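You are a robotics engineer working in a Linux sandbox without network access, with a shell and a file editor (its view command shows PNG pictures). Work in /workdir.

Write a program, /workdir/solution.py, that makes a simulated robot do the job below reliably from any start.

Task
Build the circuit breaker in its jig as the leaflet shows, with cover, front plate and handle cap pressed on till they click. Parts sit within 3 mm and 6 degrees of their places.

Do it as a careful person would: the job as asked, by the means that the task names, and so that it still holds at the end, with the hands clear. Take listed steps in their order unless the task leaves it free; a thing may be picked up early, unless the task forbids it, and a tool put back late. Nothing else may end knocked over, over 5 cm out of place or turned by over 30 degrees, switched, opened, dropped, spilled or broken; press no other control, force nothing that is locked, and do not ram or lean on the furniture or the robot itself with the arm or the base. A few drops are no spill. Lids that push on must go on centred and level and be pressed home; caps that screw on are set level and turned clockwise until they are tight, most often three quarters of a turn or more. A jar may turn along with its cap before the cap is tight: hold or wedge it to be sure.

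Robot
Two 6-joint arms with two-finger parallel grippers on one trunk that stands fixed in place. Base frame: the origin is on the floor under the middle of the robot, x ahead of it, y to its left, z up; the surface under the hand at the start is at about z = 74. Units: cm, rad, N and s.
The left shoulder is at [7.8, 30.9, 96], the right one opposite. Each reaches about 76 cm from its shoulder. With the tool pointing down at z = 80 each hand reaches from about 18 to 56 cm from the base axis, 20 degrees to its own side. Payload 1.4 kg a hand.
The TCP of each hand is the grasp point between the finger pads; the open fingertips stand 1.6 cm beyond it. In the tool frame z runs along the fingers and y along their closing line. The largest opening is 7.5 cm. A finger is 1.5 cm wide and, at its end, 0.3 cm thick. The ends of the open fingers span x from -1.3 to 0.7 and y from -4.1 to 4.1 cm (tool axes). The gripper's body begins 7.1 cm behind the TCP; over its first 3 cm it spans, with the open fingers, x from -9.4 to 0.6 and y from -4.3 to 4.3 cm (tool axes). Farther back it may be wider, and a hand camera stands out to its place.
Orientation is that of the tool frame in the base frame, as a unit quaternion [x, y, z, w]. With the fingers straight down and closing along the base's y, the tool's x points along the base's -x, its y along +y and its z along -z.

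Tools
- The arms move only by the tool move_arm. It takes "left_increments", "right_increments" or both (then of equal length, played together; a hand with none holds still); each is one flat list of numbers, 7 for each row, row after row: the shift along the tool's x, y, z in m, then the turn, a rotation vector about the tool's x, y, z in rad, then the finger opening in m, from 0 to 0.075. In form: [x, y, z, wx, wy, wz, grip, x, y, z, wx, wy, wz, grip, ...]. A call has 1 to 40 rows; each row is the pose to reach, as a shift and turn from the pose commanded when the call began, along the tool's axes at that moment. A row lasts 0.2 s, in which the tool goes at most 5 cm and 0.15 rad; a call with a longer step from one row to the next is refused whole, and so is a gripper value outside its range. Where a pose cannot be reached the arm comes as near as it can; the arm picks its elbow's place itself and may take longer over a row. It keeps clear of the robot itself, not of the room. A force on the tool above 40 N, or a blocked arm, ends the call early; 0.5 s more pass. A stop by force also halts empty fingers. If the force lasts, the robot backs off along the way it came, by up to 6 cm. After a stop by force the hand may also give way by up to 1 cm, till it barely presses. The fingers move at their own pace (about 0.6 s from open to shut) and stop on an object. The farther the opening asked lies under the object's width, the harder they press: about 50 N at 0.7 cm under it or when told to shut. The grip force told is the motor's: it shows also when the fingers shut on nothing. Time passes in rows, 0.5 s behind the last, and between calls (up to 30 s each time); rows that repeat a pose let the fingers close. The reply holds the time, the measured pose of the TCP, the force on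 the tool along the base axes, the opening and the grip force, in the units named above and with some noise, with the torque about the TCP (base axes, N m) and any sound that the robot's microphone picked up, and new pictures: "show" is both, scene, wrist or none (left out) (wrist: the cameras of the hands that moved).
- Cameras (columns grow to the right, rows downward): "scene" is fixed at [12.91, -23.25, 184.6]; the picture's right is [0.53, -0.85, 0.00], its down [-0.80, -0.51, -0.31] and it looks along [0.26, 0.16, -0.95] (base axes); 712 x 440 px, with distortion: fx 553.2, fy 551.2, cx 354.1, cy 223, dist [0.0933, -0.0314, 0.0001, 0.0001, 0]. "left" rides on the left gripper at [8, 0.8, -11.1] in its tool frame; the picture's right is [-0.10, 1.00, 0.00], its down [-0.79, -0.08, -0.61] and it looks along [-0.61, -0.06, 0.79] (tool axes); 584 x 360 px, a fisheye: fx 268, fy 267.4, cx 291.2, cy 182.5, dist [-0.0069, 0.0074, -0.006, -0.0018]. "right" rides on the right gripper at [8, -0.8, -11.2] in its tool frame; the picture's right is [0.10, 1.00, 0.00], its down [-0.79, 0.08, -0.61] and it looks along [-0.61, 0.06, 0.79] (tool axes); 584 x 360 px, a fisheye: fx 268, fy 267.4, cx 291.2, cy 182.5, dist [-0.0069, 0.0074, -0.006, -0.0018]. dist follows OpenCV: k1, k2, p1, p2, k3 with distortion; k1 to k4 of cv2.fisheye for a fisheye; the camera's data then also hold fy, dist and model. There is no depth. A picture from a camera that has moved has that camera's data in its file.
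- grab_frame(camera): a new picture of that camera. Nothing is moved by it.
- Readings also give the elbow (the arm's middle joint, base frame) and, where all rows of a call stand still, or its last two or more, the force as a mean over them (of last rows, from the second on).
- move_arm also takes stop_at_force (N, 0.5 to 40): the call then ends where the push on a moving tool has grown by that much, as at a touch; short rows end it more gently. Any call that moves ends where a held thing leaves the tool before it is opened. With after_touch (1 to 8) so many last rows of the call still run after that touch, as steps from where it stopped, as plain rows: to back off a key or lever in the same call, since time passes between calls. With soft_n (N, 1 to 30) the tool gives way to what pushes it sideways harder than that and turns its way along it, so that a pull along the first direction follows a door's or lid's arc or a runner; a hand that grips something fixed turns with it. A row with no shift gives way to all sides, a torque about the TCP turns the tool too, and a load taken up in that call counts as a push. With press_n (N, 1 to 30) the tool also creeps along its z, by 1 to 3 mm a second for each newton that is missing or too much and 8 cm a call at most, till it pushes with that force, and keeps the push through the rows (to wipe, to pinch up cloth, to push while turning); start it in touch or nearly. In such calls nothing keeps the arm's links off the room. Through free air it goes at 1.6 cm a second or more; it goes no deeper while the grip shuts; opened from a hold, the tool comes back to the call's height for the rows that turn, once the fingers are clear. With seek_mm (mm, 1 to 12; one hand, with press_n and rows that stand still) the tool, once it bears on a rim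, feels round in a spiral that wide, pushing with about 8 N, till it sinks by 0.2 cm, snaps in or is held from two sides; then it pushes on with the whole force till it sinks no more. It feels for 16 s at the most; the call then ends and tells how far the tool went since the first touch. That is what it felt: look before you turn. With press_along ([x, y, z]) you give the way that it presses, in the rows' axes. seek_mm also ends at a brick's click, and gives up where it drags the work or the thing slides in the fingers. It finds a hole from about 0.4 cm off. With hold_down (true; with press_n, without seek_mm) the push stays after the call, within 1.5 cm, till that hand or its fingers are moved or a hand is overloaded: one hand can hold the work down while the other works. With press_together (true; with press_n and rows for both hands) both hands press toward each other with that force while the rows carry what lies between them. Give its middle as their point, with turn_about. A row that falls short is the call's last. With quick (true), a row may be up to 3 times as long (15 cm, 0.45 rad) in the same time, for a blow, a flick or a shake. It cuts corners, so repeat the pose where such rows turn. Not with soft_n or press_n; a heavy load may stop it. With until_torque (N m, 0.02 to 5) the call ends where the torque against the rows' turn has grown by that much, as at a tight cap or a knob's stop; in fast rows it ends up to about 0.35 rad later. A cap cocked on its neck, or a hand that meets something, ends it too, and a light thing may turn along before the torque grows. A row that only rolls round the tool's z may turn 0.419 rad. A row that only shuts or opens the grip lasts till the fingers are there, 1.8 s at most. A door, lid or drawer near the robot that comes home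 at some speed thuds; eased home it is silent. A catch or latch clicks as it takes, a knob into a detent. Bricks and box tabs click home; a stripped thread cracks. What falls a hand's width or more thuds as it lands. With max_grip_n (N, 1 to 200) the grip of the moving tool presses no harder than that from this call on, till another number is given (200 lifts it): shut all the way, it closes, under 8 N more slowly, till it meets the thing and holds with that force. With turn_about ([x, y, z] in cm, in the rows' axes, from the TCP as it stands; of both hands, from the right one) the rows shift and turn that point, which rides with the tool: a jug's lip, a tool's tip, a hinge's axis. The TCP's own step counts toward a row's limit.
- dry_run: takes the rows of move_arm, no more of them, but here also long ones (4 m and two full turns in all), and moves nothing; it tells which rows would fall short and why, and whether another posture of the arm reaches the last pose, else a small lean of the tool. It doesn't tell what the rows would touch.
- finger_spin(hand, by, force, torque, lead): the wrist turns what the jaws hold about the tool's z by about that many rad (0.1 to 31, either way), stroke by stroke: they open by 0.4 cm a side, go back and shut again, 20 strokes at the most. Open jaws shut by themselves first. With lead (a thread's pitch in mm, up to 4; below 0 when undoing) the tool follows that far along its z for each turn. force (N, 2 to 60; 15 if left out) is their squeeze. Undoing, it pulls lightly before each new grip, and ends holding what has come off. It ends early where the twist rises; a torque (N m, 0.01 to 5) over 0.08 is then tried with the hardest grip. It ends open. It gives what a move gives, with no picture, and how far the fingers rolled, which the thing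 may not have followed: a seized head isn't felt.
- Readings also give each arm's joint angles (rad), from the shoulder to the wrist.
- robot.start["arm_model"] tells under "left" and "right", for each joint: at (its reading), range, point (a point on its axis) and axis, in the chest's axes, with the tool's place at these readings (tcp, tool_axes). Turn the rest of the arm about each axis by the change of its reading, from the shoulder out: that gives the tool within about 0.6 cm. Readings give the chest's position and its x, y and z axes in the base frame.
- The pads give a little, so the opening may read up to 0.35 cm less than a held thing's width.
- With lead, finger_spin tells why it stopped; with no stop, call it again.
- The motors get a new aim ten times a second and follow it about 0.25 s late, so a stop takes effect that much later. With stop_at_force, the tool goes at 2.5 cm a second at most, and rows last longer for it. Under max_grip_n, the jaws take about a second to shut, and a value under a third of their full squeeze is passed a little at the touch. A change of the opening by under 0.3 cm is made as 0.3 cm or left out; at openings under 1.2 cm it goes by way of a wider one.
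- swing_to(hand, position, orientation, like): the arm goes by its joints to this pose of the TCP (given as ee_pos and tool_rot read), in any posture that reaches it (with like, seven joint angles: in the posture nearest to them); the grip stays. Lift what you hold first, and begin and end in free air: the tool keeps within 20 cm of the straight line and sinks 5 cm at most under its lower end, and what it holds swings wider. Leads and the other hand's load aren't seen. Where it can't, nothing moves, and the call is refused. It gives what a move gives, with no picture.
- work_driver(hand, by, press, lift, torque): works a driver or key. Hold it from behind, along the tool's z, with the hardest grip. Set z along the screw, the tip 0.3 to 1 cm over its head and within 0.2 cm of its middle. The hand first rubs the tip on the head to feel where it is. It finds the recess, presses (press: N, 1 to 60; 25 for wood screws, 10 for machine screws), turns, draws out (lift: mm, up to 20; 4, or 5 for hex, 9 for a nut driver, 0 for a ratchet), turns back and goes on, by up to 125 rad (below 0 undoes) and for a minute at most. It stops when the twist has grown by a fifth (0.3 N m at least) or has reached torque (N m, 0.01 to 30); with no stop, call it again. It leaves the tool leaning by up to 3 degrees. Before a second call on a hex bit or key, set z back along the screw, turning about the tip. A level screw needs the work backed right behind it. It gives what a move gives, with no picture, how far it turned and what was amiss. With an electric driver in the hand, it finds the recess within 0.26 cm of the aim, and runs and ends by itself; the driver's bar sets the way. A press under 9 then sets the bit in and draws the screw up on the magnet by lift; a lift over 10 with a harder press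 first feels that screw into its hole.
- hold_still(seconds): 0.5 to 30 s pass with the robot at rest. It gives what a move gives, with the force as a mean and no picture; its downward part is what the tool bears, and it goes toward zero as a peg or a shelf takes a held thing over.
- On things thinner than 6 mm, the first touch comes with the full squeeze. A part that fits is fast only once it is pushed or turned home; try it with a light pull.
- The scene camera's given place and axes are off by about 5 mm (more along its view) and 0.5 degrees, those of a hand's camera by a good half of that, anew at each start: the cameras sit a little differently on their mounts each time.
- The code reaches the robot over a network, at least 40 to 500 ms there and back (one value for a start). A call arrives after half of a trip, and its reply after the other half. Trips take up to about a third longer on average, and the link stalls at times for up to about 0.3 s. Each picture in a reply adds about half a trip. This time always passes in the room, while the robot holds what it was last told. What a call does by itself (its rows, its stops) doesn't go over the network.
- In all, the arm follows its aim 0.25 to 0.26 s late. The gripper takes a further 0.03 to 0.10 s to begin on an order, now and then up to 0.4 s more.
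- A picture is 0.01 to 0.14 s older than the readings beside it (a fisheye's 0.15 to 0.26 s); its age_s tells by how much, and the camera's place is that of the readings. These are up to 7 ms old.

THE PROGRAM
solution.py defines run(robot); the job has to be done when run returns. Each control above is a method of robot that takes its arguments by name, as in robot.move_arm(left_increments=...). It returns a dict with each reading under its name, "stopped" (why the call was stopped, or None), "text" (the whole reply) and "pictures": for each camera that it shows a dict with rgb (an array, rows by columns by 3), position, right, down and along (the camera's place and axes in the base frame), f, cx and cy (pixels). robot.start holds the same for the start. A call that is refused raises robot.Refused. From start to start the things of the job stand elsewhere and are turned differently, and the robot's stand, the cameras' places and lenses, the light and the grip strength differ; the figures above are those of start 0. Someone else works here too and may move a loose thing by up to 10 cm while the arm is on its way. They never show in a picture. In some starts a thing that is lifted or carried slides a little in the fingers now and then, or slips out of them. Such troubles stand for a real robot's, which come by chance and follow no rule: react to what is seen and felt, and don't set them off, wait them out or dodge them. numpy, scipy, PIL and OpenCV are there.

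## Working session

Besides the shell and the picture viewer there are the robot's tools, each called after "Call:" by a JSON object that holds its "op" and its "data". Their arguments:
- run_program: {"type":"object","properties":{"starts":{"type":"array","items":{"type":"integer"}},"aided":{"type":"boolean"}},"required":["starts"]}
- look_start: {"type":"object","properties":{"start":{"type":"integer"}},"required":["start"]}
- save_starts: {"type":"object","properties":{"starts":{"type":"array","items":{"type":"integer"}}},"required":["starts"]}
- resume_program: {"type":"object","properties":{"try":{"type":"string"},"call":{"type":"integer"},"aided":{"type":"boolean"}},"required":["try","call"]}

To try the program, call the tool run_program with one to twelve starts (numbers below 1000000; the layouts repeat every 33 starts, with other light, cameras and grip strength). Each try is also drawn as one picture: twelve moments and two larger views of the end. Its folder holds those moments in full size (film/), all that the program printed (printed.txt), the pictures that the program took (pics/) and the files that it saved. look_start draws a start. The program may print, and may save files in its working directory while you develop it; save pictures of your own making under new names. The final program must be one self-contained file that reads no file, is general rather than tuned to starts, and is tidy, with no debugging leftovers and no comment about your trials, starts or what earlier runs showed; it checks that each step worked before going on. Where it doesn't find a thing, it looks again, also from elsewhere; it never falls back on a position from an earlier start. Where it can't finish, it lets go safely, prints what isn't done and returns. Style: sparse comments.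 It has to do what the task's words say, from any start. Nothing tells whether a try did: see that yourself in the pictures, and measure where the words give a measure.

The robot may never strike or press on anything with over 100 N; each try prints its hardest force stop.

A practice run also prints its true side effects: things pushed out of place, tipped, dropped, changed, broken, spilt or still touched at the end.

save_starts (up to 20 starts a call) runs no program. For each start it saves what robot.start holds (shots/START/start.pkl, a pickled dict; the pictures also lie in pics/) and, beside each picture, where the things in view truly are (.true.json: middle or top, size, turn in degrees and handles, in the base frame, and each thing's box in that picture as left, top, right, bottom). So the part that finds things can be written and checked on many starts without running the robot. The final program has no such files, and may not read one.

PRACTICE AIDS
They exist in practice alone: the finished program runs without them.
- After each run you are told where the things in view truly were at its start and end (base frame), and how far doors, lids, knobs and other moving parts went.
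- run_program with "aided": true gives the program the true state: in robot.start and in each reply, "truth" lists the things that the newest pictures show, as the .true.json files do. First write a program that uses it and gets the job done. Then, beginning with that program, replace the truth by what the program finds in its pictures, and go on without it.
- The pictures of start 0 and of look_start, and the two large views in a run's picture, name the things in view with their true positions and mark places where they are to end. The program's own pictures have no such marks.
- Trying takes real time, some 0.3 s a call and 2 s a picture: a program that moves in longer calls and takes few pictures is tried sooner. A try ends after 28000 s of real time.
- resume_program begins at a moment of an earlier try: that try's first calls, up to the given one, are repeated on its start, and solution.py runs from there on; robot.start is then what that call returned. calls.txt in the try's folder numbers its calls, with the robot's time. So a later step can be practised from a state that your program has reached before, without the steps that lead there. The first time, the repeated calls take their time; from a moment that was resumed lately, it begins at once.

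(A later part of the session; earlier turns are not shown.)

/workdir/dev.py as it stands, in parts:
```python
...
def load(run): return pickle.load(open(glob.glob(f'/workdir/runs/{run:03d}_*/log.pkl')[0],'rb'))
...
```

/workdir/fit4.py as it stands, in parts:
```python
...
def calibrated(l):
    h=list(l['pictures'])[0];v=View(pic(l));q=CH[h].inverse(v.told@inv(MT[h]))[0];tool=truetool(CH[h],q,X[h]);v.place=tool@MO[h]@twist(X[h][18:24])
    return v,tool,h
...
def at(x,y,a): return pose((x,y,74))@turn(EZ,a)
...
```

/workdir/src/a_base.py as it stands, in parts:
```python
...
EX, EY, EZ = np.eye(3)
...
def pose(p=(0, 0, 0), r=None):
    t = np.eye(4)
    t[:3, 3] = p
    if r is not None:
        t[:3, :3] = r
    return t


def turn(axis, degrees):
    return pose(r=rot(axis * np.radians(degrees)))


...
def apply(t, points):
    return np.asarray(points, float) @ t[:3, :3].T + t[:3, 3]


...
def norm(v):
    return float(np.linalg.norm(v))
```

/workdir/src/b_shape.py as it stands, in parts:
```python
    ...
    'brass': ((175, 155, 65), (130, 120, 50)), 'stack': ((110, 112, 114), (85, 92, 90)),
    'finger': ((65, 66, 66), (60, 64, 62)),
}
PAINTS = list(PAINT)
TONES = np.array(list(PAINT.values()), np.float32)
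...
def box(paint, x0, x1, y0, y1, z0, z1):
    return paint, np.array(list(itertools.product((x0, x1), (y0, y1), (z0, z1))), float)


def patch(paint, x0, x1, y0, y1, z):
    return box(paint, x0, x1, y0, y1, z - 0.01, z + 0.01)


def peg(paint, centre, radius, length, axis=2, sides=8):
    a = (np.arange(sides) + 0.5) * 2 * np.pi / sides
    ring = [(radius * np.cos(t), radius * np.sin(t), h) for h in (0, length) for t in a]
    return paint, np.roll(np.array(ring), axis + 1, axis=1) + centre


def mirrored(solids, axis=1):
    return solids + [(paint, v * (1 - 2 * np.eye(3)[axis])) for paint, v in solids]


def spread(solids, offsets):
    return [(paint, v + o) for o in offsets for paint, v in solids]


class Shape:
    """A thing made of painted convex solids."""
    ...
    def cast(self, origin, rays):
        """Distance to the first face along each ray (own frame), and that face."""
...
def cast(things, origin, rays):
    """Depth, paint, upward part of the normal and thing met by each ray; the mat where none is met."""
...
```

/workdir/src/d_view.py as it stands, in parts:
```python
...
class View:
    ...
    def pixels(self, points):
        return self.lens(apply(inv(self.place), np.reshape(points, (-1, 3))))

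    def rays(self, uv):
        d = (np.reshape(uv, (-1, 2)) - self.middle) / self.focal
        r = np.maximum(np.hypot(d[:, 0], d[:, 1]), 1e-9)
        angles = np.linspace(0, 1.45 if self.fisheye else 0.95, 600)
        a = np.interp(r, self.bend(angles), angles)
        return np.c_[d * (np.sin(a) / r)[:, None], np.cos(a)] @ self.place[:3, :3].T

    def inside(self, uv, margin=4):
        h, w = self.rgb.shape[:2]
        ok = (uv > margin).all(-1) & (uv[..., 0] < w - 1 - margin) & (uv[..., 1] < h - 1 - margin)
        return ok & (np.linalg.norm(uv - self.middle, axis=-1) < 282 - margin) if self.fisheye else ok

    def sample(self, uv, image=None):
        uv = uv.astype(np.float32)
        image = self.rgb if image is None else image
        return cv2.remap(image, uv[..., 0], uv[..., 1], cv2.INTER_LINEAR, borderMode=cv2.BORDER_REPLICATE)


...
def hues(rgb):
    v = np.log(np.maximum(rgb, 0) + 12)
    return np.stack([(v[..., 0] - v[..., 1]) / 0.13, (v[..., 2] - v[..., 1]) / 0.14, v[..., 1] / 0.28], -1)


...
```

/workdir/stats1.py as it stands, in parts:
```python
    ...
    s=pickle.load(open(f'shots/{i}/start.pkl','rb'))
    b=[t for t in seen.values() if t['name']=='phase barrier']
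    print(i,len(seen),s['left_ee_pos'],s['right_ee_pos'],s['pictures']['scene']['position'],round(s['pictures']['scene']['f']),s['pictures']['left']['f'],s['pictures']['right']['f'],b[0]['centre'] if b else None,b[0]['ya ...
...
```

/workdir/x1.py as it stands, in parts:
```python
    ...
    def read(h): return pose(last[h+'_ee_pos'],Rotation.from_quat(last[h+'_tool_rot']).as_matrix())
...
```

View /workdir/v/a.png

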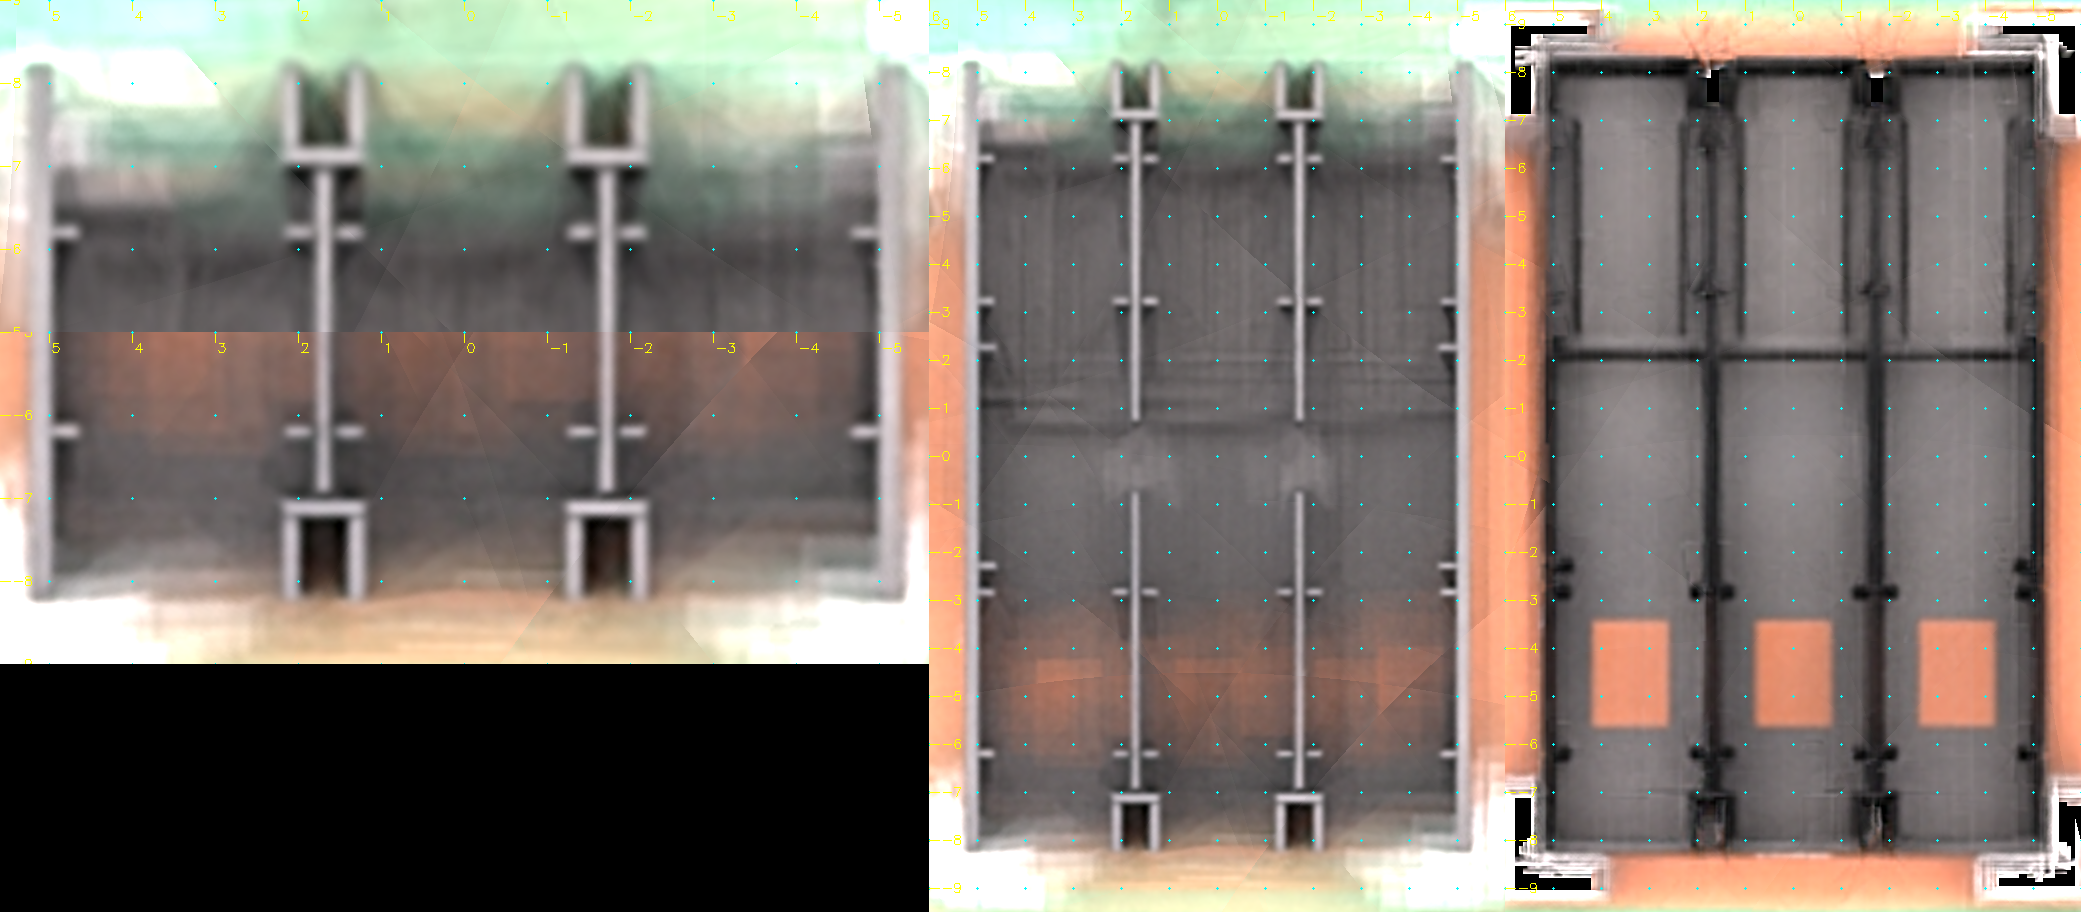

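```bash
cd /workdir
cat > src/c_parts.py <<'E'


# ---------------------------------------------------------------- the kit
# Parts are given as they stand in the breaker: x away from the robot, y to the left, z from their foot.

TABLE, POLE = 74.0, 3.4
POLES = [(0, k * POLE, 0) for k in (-1, 0, 1)]


def bolt(x, y, z):
    return [peg('steel', (x, y, z), 0.67, 0.08, sides=12), peg('hole', (x, y, z), 0.48, 0.54, sides=6)]


def lug(inner, outer):
    return [box('steel', inner, outer, -0.97, 0.97, 0.35, 3.2), peg('hole', ((inner + outer) / 2, 0, 3.3), 0.29, 0.02, sides=6),
            peg('hole', (outer - 0.01, 0, 1.4), 0.71, 0.02, axis=0, sides=10)]


def accessory(paint):
    return [box(paint, -1.5, 1.5, -1.1, 1.1, 0, 2.15)]


def jig_solids():
    quarter = bolt(7.9, 7.3, 0.81) + [
        box('steel', 6.79, 9.11, 5.41, 6.12, 0.81, 2.04), box('steel', 8.41, 9.11, 3.89, 5.41, 0.81, 2.04),
        box('black', 0.7, 6.95, 1.6, 1.8, 1.31, 3.62), box('black', 7.03, 7.22, 1.21, 2.19, 1.31, 3.62),
        box('black', 7.22, 8.25, 1.21, 1.4, 1.31, 3.62), box('black', 7.22, 8.25, 2, 2.19, 1.31, 3.62),
        box('black', 2.2, 2.34, 4.62, 4.98, 1.31, 3.62), box('black', 8, 8.25, 2.19, 4.98, 0.81, 1.92)]
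    half = [box('black', -8.25, 8.25, 4.98, 5.25, 0.81, 3.62), box('black', -0.7, 0.7, 1.6, 1.8, 1.31, 2.36)]
    for x in (-6.19, -2.83, 3.22, 6.18):
        half += [box('black', x - 0.07, x + 0.07, y0, y1, 1.31, 3.62) for y0, y1 in ((1.24, 2.16), (4.64, 4.98))]
    return (mirrored(mirrored(quarter, 0) + half) + mirrored([box('black', 8, 8.25, -1.21, 1.21, 0.81, 1.92)], 0)
            + spread([patch('board', -5.61, -3.4, -0.81, 0.81, 1.31)], POLES)
            + [box('board', -9.46, 9.46, -8.32, 8.32, 0, 0.81), box('black', -8.24, 8.24, -5.24, 5.24, 0.81, 1.31),
               box('black', 2.09, 2.31, -4.98, 4.98, 1.31, 1.8)])


def cover_solids():
    half = [box('white', -1.57, 1.57, 4.58, 5.26, 0.85, 3.63), box('white', -1.57, 1.57, 0.8, 2.26, 0.85, 3.63),
            box('grey', -1.57, 1.57, 2.26, 4.58, 2.2, 2.4), box('black', -1.2, 1.2, 0.8, 1.68, 3.63, 5.13)]
    end = [box('white', 1.57, 6.31, -5.26, 5.26, 0.85, 3.63), box('black', 1.2, 1.78, -1.68, 1.68, 3.63, 5.13)]
    vents = [patch('hole', x - 0.12, x + 0.12, -1.09, 1.09, 3.63) for x in (3.8, 4.4, 5, 5.6)]
    tabs = mirrored(mirrored([box('white', 1.35, 2.1, 4.65, 4.9, 0, 0.85)], 0))
    return (mirrored(half) + mirrored(end, 0) + spread(vents, POLES) + tabs
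            + [patch('orange', -5.81, -3.31, 1.01, 4.41, 3.63)])


class Kind:
    """What a thing looks like, where it belongs and how it may be held.

    seats: places in the jig. holds: (closing axis, width, middle of the upper edge of the held faces, greatest depth).
    lead: height over its seat at which the part meets its guides. drop: how far it may slide in by itself.
    """

    def __init__(self, name, solids, marker, count=1, seats=(), holds=(), lead=0.0, drop=0.0, turns=(0,), press=()):
        self.name, self.shape, self.marker, self.count = name, Shape(solids), PAINTS.index(marker), count
        self.seats = [pose(s[:3]) @ turn(EZ, s[3] if len(s) > 3 else 0) for s in seats]
        self.holds, self.lead, self.drop, self.press = holds, lead, drop, press
        self.turns = [turn(EZ, a) for a in turns]
        bounds = np.array([(v.min(0), v.max(0)) for v in self.shape.solids])
        self.blocks = bounds[np.ptp(bounds, axis=1).min(1) > 0.05]


JIG = Kind('jig', jig_solids(), 'board')
RACK = Kind('rack', [box('blue', -6.5, 6.5, -2.2, 2.2, 0, 0.5)] + mirrored(bolt(5.67, 0, 0.5), 0) + spread(
    mirrored([box('blue', 0.24, 0.55, -1.6, 1.6, 0.5, 2)], 0), [(x, 0, 0) for x in (-3.9, -1.3, 1.3, 3.9)]),
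    'blue', seats=[(x, 0, 0.5, 90) for x in (-3.9, -1.3, 1.3, 3.9)])
CONTACT = Kind('fixed contact', lug(1.33, 2.75) + [
    box('copper', -2.75, 2.75, -1.01, 1.01, 0, 0.35), box('steel', -2.47, -1.85, -0.37, 0.37, 0.35, 0.51)],
    'copper', 3, [(5.17, y, 1.31) for y in (0, POLE, -POLE)],
    [(1, 1.94, (2.04, 0, 3.2), 1.8), (0, 1.42, (2.04, 0, 3.2), 1.8)], lead=0.65, drop=0.4)
SPLITTER = Kind('splitter pack', mirrored([
    box('red', -1.26, 1.28, 1.29, 1.51, 0, 3.92), box('steel', -1.12, -0.02, 0.65, 1.29, 3.78, 3.88),
    box('stack', -1.12, -0.02, 0.65, 1.29, 0.2, 3.78)]) + [
    box('red', 1.2, 1.28, -1.29, 1.29, 0, 3.75), box('steel', -0.02, 1.26, -1.29, 1.29, 3.78, 3.88),
    box('stack', -0.02, 1.2, -1.29, 1.29, 0.2, 3.78)],
    'red', 3, [(4.7, y, 1.66) for y in (0, POLE, -POLE)],
    [(1, 3.02, (0, 0, 3.92), 2), (0, 2.5, (0, 0.9, 3.9), 1.5), (0, 2.5, (0, -0.9, 3.9), 1.5)], lead=1.96, drop=1.2)
TRIP = Kind('trip unit', lug(-0.98, -2.43) + mirrored([box('brown', -0.36, 2.45, 1.3, 1.52, 0, 4.25)]) + [
    box('steel', -0.36, 2.45, -1.3, 1.3, 4.1, 4.25), peg('blue', (1.36, 0, 4.25), 0.53, 0.06, sides=10),
    box('brown', 2.25, 2.45, -1.3, 1.3, 0, 1.15), box('copper', -2.43, -0.1, -1, 1, 0, 0.35),
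    box('hole', -0.2, 2.2, -1.3, 1.3, 0.35, 4.1), box('stack', 2.2, 2.3, -0.8, 0.8, 1.15, 4.1)],
    'brown', 3, [(-5.46, y, 1.31) for y in (0, POLE, -POLE)],
    [(1, 3.04, (1.04, 0, 4.25), 2), (0, 2.81, (1.04, 0, 4.25), 1.2)], lead=2.31, drop=1.3)
CROSSBAR = Kind('crossbar', spread([
    box('cream', -2.65, -0.67, -1.08, 1.08, 0, 2.5), patch('copper', -2.36, -0.67, -0.34, 0.34, 2.5),
    box('copper', -0.67, 2.64, -0.4, 0.4, 0.45, 1.17)], POLES) + [box('cream', -2.27, -1.05, -4.88, 4.88, 0.1, 1.32)],
    'cream', 1, [(1.66, 0, 2.28)], [(1, 2.16, (-1.66, 0, 2.5), 1.1), (0, 1.98, (-1.66, 0, 2.5), 1.2)], lead=2.9, drop=0.4)
TOGGLE = Kind('toggle mechanism', mirrored([
    box('mirror', -2.14, -0.4, 1.21, 1.48, 0, 4.55), box('mirror', 0.96, 2.14, 1.21, 1.48, 0, 4.55),
    box('mirror', -0.4, 0.96, 1.21, 1.48, 2.3, 4.55), box('hole', -1.7, 1.82, 0.41, 1.21, 3.8, 4.54)]) + [
    box('mirror', 0, 0.52, -0.39, 0.39, 4.55, 7.45), box('steel', -2.07, 2.04, -0.4, 0.4, 4.25, 4.56),
    box('brass', -2.04, -1.74, -1.21, 1.21, 4, 4.3), box('brass', 1.8, 2.1, -1.21, 1.21, 4, 4.3)],
    'hole', 1, [(-0.28, 0, 1.31)], [(1, 2.96, (0, 0, 4.55), 1.8)], lead=3.5, drop=0.4)
COVER = Kind('cover', cover_solids(), 'orange', 1, [(0, 0, 2.77)],
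             [(1, 3.36, (0, 0, 5.13), 1.35), (0, 3.56, (0, 0, 5.13), 1.35)], lead=2.1, press=[(0, 0, 0)])
ALARM = Kind('alarm switch', accessory('yellow'), 'yellow', 1, [(0, 3.42, 5.17)],
             [(0, 3, (0, 0, 2.15), 1.4), (1, 2.2, (0, 0, 2.15), 1.4)], lead=1.23, drop=0.6, turns=(0, 180))
SHUNT = Kind('shunt release', accessory('blue'), 'blue', 1, [(0, -3.42, 5.17)], ALARM.holds, lead=1.23, drop=0.6,
             turns=(0, 180))
PLATE = Kind('front plate', mirrored([
    box('slate', -2.7, 2.7, 1.8, 5.03, 1.17, 1.37), box('slate', -2.7, 2.7, 4.83, 5.03, 0, 1.17)]) + mirrored([
    box('slate', 2.5, 2.7, -4.83, 4.83, 0, 1.17), box('slate', 1.88, 2.7, -1.8, 1.8, 1.17, 1.37)], 0) + [
    patch('orange', -2.68, -2.07, -4.9, 4.9, 1.37)],
    'orange', 1, [(0, 0, 6.4)], [(0, 5.4, (0, 0, 1.37), 1.15)], lead=1.1)
CAP = Kind('handle cap', [box('red', -0.65, 0.65, -1.09, 1.09, 0, 2.18), patch('hole', -0.33, 0.33, -0.45, 0.45, 0)],
           'red', 1, [(0, 0, 7.9)], [(1, 2.18, (0, 0, 2.18), 1.6)], lead=0.9, turns=(0, 180))
BARRIER = Kind('phase barrier', [box('grey', -2.75, -1.96, -0.25, 0.25, 0, 5.6), box('grey', -1.96, 2.75, -0.14, 0.14, 0, 5.6)],
               'grey', 4, [(x, y, 1.31, a) for x, a in ((10.03, 0), (-10.03, 180)) for y in (1.7, -1.7)],
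               [(1, 0.28, (-0.6, 0, 5.6), 2)], lead=2.31)
LEAFLET = Kind('leaflet', [(p, apply(turn(EY, -60), v)) for p, v in [box('paper', 0, 29.7, -21, 21, -0.3, 0)]], 'paper')
ORDER = [CONTACT, SPLITTER, TRIP, CROSSBAR, TOGGLE, COVER, ALARM, SHUNT, PLATE, CAP, BARRIER]


def finger_solids(opening, paint):
    sections = [[(x, opening / 2 + y, z) for x in (0.6 + z * 0.02, far) for y in (inner, outer)]
                for z, far, inner, outer in ((1.63, -0.47, 0, 0.31), (-0.61, -2.34, 0.02, 0.66),
                                             (-4.73, -5.78, 0.26, 2.44), (-6.1, -6.92, 0.34, 2.48))]
    return mirrored([(paint, np.array(a + b)) for a, b in zip(sections, sections[1:])])


PALM = [box('finger', -9.4, 0.8, -5, 5, -10, -6.1), box('finger', -7.6, -1.2, -3.2, 3.2, -26, -10)]
E
python3 - <<'E'
import re
s=open('/workdir/src/b_shape.py').read()
s=s.replace("'finger': ((65","'paper': ((205, 200, 190), (190, 186, 176)), 'finger': ((65")
open('/workdir/src/b_shape.py','w').write(s)
E
cat > tones.py <<'E'
from fit4 import *
RES=pickle.load(open('res6.pkl','rb'));KK=dict(cover=COVER,alarm=ALARM,shunt=SHUNT,toggle=TOGGLE,cross=CROSSBAR,fixed=CONTACT,split=SPLITTER,trip=TRIP)
PJ,oj=pickle.load(open('jigfit.pkl','rb'))
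def stats(n,items):
    acc={}
    for v,things in items:
        sh,T=things[0];c=v.pixels(apply(T,sh.centre))[0];r=sh.radius*268/norm(apply(T,sh.centre)-v.place[:3,3])
        u=np.stack(np.meshgrid(*[np.arange(-r,r,1.)]*2),-1)+c;ok=v.inside(u)
        d,p,nn,w=cast(things,v.place[:3,3],v.rays(u));code=np.where((w==0)&ok.ravel(),p*2+(nn[:,2]<.5),-1).reshape(ok.shape);s=v.sample(u)
        for k in np.unique(code[code>=0]):
            m=cv2.erode((code==k).astype(np.uint8),np.ones((2,2)))>0
            if m.sum()>5: acc.setdefault(k,[]).append(s[m][::max(1,m.sum()//200)])
    for k in sorted(acc):
        a=np.vstack(acc[k]);h=hues(a)
        print(n,PAINTS[k//2],'side' if k%2 else 'top',len(a),np.median(a,0).astype(int),'model',TONES[k//2,k%2].astype(int),'spread',((np.percentile(h,84,0)-np.percentile(h,16,0))/2).round(1))
for n,K in KK.items(): stats(n,[(o['view'],[(K.shape,o['T'])]+o['others']) for o in RES[n][1]])
for n in ('rack','cap'): stats(n,[(o['view'],[(RES[n][3],o['T'])]+o['others']) for o in RES[n][1]])
stats('plate',[(v,[(PLATE.shape,at(30.25,-35.04,.9)),(F,t)]) for v,t,h in [calibrated(l) for l in L8 if l['tag']=='plate']])
stats('jig',[(o['view'],[(JIG.shape,o['T'])]+o['others']) for o in oj[::3]])
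E
python3 tones.py
```

```text
cover black top 2207 [70 67 69] model [68 68 70] spread [0.2 0.1 0.4]
cover black side 1935 [40 37 38] model [36 38 38] spread [0.2 0.2 1. ]
cover hole top 2279 [77 74 72] model [45 46 48] spread [0.2 0.2 1.5]
cover white top 2021 [249 235 237] model [215 215 215] spread [0.1 0.1 0.4]
cover white side 2486 [117 110 108] model [160 172 165] spread [0.4 0.2 1.7]
cover orange top 2207 [270 141  77] model [235 130  70] spread [1.2 1.9 0.6]
cover grey top 2437 [135 126 124] model [150 155 165] spread [0.1 0.1 0.5]
alarm yellow top 1327 [243 199  65] model [235 210  65] spread [0.2 1.2 0.4]
alarm yellow side 1116 [146 129  25] model [165 155  35] spread [0.7 3.  0.8]
shunt blue top 1299 [ 91 137 217] model [ 60 115 205] spread [1.9 1.4 0.6]
shunt blue side 1225 [ 19  71 139] model [ 30  75 140] spread [1.4 0.5 0.8]
toggle hole top 2421 [42 41 40] model [45 46 48] spread [0.2 0.2 1.3]
toggle hole side 29 [56 44 26] model [25 30 28] spread [0.4 1.1 0.6]
toggle steel top 2529 [175 169 169] model [185 188 192] spread [0.2 0.1 0.8]
toggle steel side 29 [74 94 70] model [120 130 126] spread [1.3 0.7 1. ]
toggle mirror top 1993 [182 180 180] model [175 178 178] spread [0.3 0.2 0.6]
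toggle mirror side 2035 [ 85 106  93] model [105 135 115] spread [0.6 0.3 0.6]
toggle brass top 479 [158 134  82] model [175 155  65] spread [0.4 0.6 0.6]
toggle brass side 83 [80 88 40] model [130 120  50] spread [0.8 1.2 0.5]
cross copper top 2120 [220 130  79] model [195 122  72] spread [0.9 0.6 0.8]
cross copper side 1398 [69 59 27] model [115  80  40] spread [1.7 1.1 0.6]
cross cream top 2117 [265 238 209] model [205 198 178] spread [0.2 0.1 0.7]
cross cream side 2740 [153 140 115] model [145 148 122] spread [0.4 0.1 0.7]
fixed hole top 311 [69 66 68] model [45 46 48] spread [0.1 0.1 1.1]
fixed hole side 402 [10 19 13] model [25 30 28] spread [0.6 0.3 1.7]
fixed steel top 2653 [209 198 196] model [185 188 192] spread [0.2 0.2 0.5]
fixed steel side 1796 [110 122 112] model [120 130 126] spread [0.9 0.2 0.6]
fixed copper top 2283 [212 123  71] model [195 122  72] spread [0.7 0.6 0.9]
fixed copper side 410 [60 50 26] model [115  80  40] spread [1.8 1.7 1.1]
split steel top 2940 [200 191 194] model [185 188 192] spread [0.2 0.1 0.3]
split red top 904 [182 100  92] model [195  62  60] spread [1.4 0.5 0.7]
split red side 2038 [129  63  50] model [130  40  36] spread [2.4 0.4 1.3]
split stack side 1105 [86 84 83] model [85 92 90] spread [0.4 0.2 1.4]
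trip hole top 189 [68 65 67] model [45 46 48] spread [0.2 0.1 1.2]
trip hole side 1228 [53 31 21] model [25 30 28] spread [1.  0.9 1.2]
trip steel top 1730 [199 190 194] model [185 188 192] spread [0.2 0.1 0.3]
trip steel side 1134 [103 114 104] model [120 130 126] spread [1.  0.2 0.9]
trip copper top 302 [91 55 36] model [195 122  72] spread [1.3 1.5 1.1]
trip copper side 124 [43 46 25] model [115  80  40] spread [1.5 0.8 0.6]
trip brown top 1201 [151  99  74] model [150  95  62] spread [0.7 0.4 0.3]
trip brown side 1161 [95 57 30] model [110  72  42] spread [1.5 0.9 1.3]
trip blue top 1050 [ 83 124 211] model [ 60 115 205] spread [1.7 1.1 0.8]
trip stack side 484 [52 55 44] model [85 92 90] spread [1.2 0.3 0.8]
rack hole top 712 [66 63 67] model [45 46 48] spread [0.2 0.4 0.6]
rack hole side 90 [38 38 45] model [25 30 28] spread [0.2 0.3 0.8]
rack steel top 364 [152 154 175] model [185 188 192] spread [0.2 0.4 0.9]
rack blue top 2084 [ 43  70 126] model [ 60 115 205] spread [1.2 0.4 1. ]
rack blue side 2116 [ 9 37 83] model [ 30  75 140] spread [1.5 0.5 1.1]
rack grey top 2511 [188 189 194] model [150 155 165] spread [0.3 0.2 0.3]
rack grey side 2057 [75 82 96] model [100 108 114] spread [0.5 0.8 0.8]
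cap red top 2408 [227  69  67] model [195  62  60] spread [1.  0.2 0.4]
cap red side 1217 [104  30  22] model [130  40  36] spread [1.7 0.3 1.3]
plate orange top 2270 [257 122  62] model [235 130  70] spread [0.9 1.3 0.6]
plate slate top 2030 [71 67 69] model [84 84 88] spread [0.2 0.2 0.4]
plate slate side 1012 [42 40 37] model [36 40 40] spread [0.8 0.5 1.4]
jig board top 3024 [138  82  61] model [160 100  72] spread [0.5 0.4 0.6]
jig board side 835 [84 61 40] model [85 55 38] spread [1.  0.4 0.5]
jig black top 2837 [51 48 48] model [68 68 70] spread [0.2 0.1 0.9]
jig black side 2853 [19 18 18] model [36 38 38] spread [0.5 0.3 1.1]
jig hole top 1384 [75 70 72] model [45 46 48] spread [0.4 0.2 0.2]
jig hole side 306 [45 42 42] model [25 30 28] spread [0.2 0.2 1. ]
jig steel top 3529 [214 204 205] model [185 188 192] spread [0.1 0.1 0.5]
jig steel side 2222 [98 86 83] model [120 130 126] spread [0.6 0.2 1.2]
```

```bash
cd /workdir && ls && wc -l src/*.py *.py && cat src/a_base.py src/b_shape.py
```

```text
an1.py
ba.py
build.sh
cal37.pkl
crops.py
dev.py
fit2.py
fit3.py
fit4.py
fit5.py
fit6.py
fit7.py
fit_cover.pkl
fit_cross.pkl
fit_finger.pkl
fit_fixed.pkl
fit_plate.pkl
fit_split.pkl
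fit_toggle.pkl
fit_trip.pkl
fitfinger.py
fitpart.py
fk2.py
fkfit.py
fuse1.py
fuse2.py
geo.py
jigfit.pkl
jigm.py
old
partm.py
pics
res5.pkl
res6.pkl
runs
shots
sight.pkl
slam0.py
solution.py
src
start0
stats1.py
tones.py
v
x1.py
xlib.py
   79 src/a_base.py
  118 src/b_shape.py
  122 src/c_parts.py
  158 src/d_view.py
   66 src/e_chain.py
   16 an1.py
   67 ba.py
   11 crops.py
   39 dev.py
   20 fit2.py
   26 fit3.py
   32 fit4.py
   18 fit5.py
   16 fit6.py
   10 fit7.py
   58 fitfinger.py
   29 fitpart.py
   13 fk2.py
   36 fkfit.py
   13 fuse1.py
    8 fuse2.py
   29 geo.py
   24 jigm.py
   53 partm.py
   27 slam0.py
  449 solution.py
   13 stats1.py
   19 tones.py
   28 x1.py
   78 xlib.py
 1675 total
import itertools

import cv2
import numpy as np
from scipy.spatial import ConvexHull
from scipy.spatial.transform import Rotation

EX, EY, EZ = np.eye(3)


# ---------------------------------------------------------------- geometry (cm, rad)

def skew(v):
    return np.array([[0, -v[2], v[1]], [v[2], 0, -v[0]], [-v[1], v[0], 0]])


def rot(v):
    angle = np.sqrt(np.dot(v, v))
    if angle < 1e-12:
        return np.eye(3)
    k = skew(np.asarray(v) / angle)
    return np.eye(3) + np.sin(angle) * k + (1 - np.cos(angle)) * k @ k


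def rotvec(r):
    v = np.array([r[2, 1] - r[1, 2], r[0, 2] - r[2, 0], r[1, 0] - r[0, 1]]) / 2
    s, c = np.sqrt(v @ v), (r[0, 0] + r[1, 1] + r[2, 2] - 1) / 2
    if c < -0.99:
        return Rotation.from_matrix(r).as_rotvec()
    return v if s < 1e-9 else v * np.arctan2(s, c) / s


def pose(p=(0, 0, 0), r=None):
    t = np.eye(4)
    t[:3, 3] = p
    if r is not None:
        t[:3, :3] = r
    return t


def turn(axis, degrees):
    return pose(r=rot(axis * np.radians(degrees)))


def inv(t):
    return pose(-t[:3, :3].T @ t[:3, 3], t[:3, :3].T)


def apply(t, points):
    return np.asarray(points, float) @ t[:3, :3].T + t[:3, 3]


def twist(d):
    return pose(d[:3], rot(d[3:]))


def untwist(t):
    return np.r_[t[:3, 3], rotvec(t[:3, :3])]


def shifted(t, d):
    return pose(t[:3, 3] + d, t[:3, :3])


def heading(t):
    return np.degrees(np.arctan2(t[1, 0] - t[0, 1], t[0, 0] + t[1, 1]))


def tilt(t):
    return np.degrees(np.arccos(np.clip(t[2, 2], -1, 1)))


def wrap(degrees):
    return (degrees + 180) % 360 - 180


def norm(v):
    return float(np.linalg.norm(v))


# ---------------------------------------------------------------- shapes

PAINT = {  # colour of an upper face and of a side face, with the mat as it is given here
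    'mat': ((100, 160, 130), (100, 160, 130)), 'board': ((160, 100, 72), (85, 55, 38)),
    'black': ((68, 68, 70), (36, 38, 38)), 'hole': ((45, 46, 48), (25, 30, 28)),
    'steel': ((185, 188, 192), (120, 130, 126)), 'copper': ((195, 122, 72), (115, 80, 40)),
    'red': ((195, 62, 60), (130, 40, 36)), 'brown': ((150, 95, 62), (110, 72, 42)),
    'cream': ((205, 198, 178), (145, 148, 122)), 'white': ((215, 215, 215), (160, 172, 165)),
    'orange': ((235, 130, 70), (150, 85, 40)), 'blue': ((60, 115, 205), (30, 75, 140)),
    'yellow': ((235, 210, 65), (165, 155, 35)), 'grey': ((150, 155, 165), (100, 108, 114)),
    'mirror': ((175, 178, 178), (105, 135, 115)), 'slate': ((84, 84, 88), (36, 40, 40)),
    'brass': ((175, 155, 65), (130, 120, 50)), 'stack': ((110, 112, 114), (85, 92, 90)),
    'paper': ((205, 200, 190), (190, 186, 176)), 'finger': ((65, 66, 66), (60, 64, 62)),
}
PAINTS = list(PAINT)
TONES = np.array(list(PAINT.values()), np.float32)
FINGER = PAINTS.index('finger')


def box(paint, x0, x1, y0, y1, z0, z1):
    return paint, np.array(list(itertools.product((x0, x1), (y0, y1), (z0, z1))), float)


def patch(paint, x0, x1, y0, y1, z):
    return box(paint, x0, x1, y0, y1, z - 0.01, z + 0.01)


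def peg(paint, centre, radius, length, axis=2, sides=8):
    a = (np.arange(sides) + 0.5) * 2 * np.pi / sides
    ring = [(radius * np.cos(t), radius * np.sin(t), h) for h in (0, length) for t in a]
    return paint, np.roll(np.array(ring), axis + 1, axis=1) + centre


def mirrored(solids, axis=1):
    return solids + [(paint, v * (1 - 2 * np.eye(3)[axis])) for paint, v in solids]


def spread(solids, offsets):
    return [(paint, v + o) for o in offsets for paint, v in solids]


class Shape:
    """A thing made of painted convex solids."""

    def __init__(self, solids, step=0.25):
        planes, first, paints, ends, sides, points, base = [], [], [], [], [], [], 0
        for paint, v in solids:
            faces = []
            for eq in ConvexHull(v).equations:
                if not any(np.abs(eq - f).max() < 1e-6 for f in faces):
                    faces.append(eq)
            faces = np.array(faces)
            on = np.abs(v @ faces[:, :3].T + faces[:, 3]) < 1e-6
            size = np.ptp(v, axis=0)
            thin = int(np.argmin(size))
            for i, j in itertools.combinations(range(len(v)), 2):
                shared = np.flatnonzero(on[i] & on[j])
                doubled = size[thin] < 0.05 and min(v[i, thin], v[j, thin]) < v[:, thin].mean()
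                if len(shared) == 2 and not doubled and paint != 'finger':
                    ends.append((base + i, base + j))
                    sides.append(shared + len(planes) if size[thin] >= 0.05 else (-1, -1))
            first.append(len(planes))
            planes += list(faces)
            paints += [PAINTS.index(paint)] * len(faces)
            points.append(v)
            base += len(v)
        self.solids, self.points = points, np.vstack(points)
        self.planes, self.first, self.paints = np.array(planes, np.float32), np.array(first), np.array(paints)
        self.owner = np.searchsorted(self.first, np.arange(len(planes)), 'right') - 1
        self.lo, self.hi = self.points.min(0), self.points.max(0)
        self.centre, self.radius = (self.lo + self.hi) / 2, norm(self.hi - self.lo) / 2
        marks = []
        for (i, j), faces in zip(ends, sides):
            n = int(norm(self.points[i] - self.points[j]) / step + 0.4)
            marks += [(i, j, *faces, (k + 0.5) / n) for k in range(n)]
        marks = np.array(marks).reshape(-1, 5)
        self.ends, self.sides, self.share = marks[:, :2].astype(int), marks[:, 2:4].astype(int), marks[:, 4:]
        a, b = self.points[self.ends[:, 0]], self.points[self.ends[:, 1]]
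        self.marks = a + (b - a) * self.share
        self.tangents = (b - a) / np.linalg.norm(b - a, axis=1, keepdims=True)

    def cast(self, origin, rays):
        """Distance to the first face along each ray (own frame), and that face."""
        gap = self.planes[:, :3] @ origin.astype(np.float32) + self.planes[:, 3]
        slope = self.planes[:, :3] @ rays.T.astype(np.float32)
        slope[np.abs(slope) < 1e-7] = 1e-7
        t = -gap[:, None] / slope
        entering = np.where(slope < 0, t, np.float32(-1e6))
        enter = np.maximum.reduceat(entering, self.first)
        leave = np.minimum.reduceat(np.where(slope > 0, t, np.float32(1e6)), self.first)
        enter[(enter > leave) | (enter < 0)] = np.inf
        solid, each = enter.argmin(0), np.arange(len(rays))
        entering[self.owner[:, None] != solid] = -1e7
        return enter[solid, each], entering.argmax(0)


def cast(things, origin, rays):
    """Depth, paint, upward part of the normal and thing met by each ray; the mat where none is met."""
    n = len(rays)
    depth, paint, which = np.full(n, 1e4), np.zeros(n, int), np.full(n, -1)
    normal = np.tile(EZ, (n, 1))
    for k, (shape, t) in enumerate(things):
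        to = apply(t, shape.centre) - origin
        near = np.flatnonzero(to @ to - np.maximum(rays @ to, 0) ** 2 < shape.radius ** 2)
        for part in np.array_split(near, len(near) // 2000 + 1) if len(near) else ():
            d, face = shape.cast(apply(inv(t), origin), rays[part] @ t[:3, :3])
            hit = d < depth[part]
            i, face = part[hit], face[hit]
            depth[i], paint[i], which[i] = d[hit], shape.paints[face], k
            normal[i] = shape.planes[face, :3] @ t[:3, :3].T
    return depth, paint, normal, which


def tone(paint, normal):
    up = np.clip(normal[:, 2:], 0, 1)
    return TONES[paint, 0] * up + TONES[paint, 1] * (1 - up)
```

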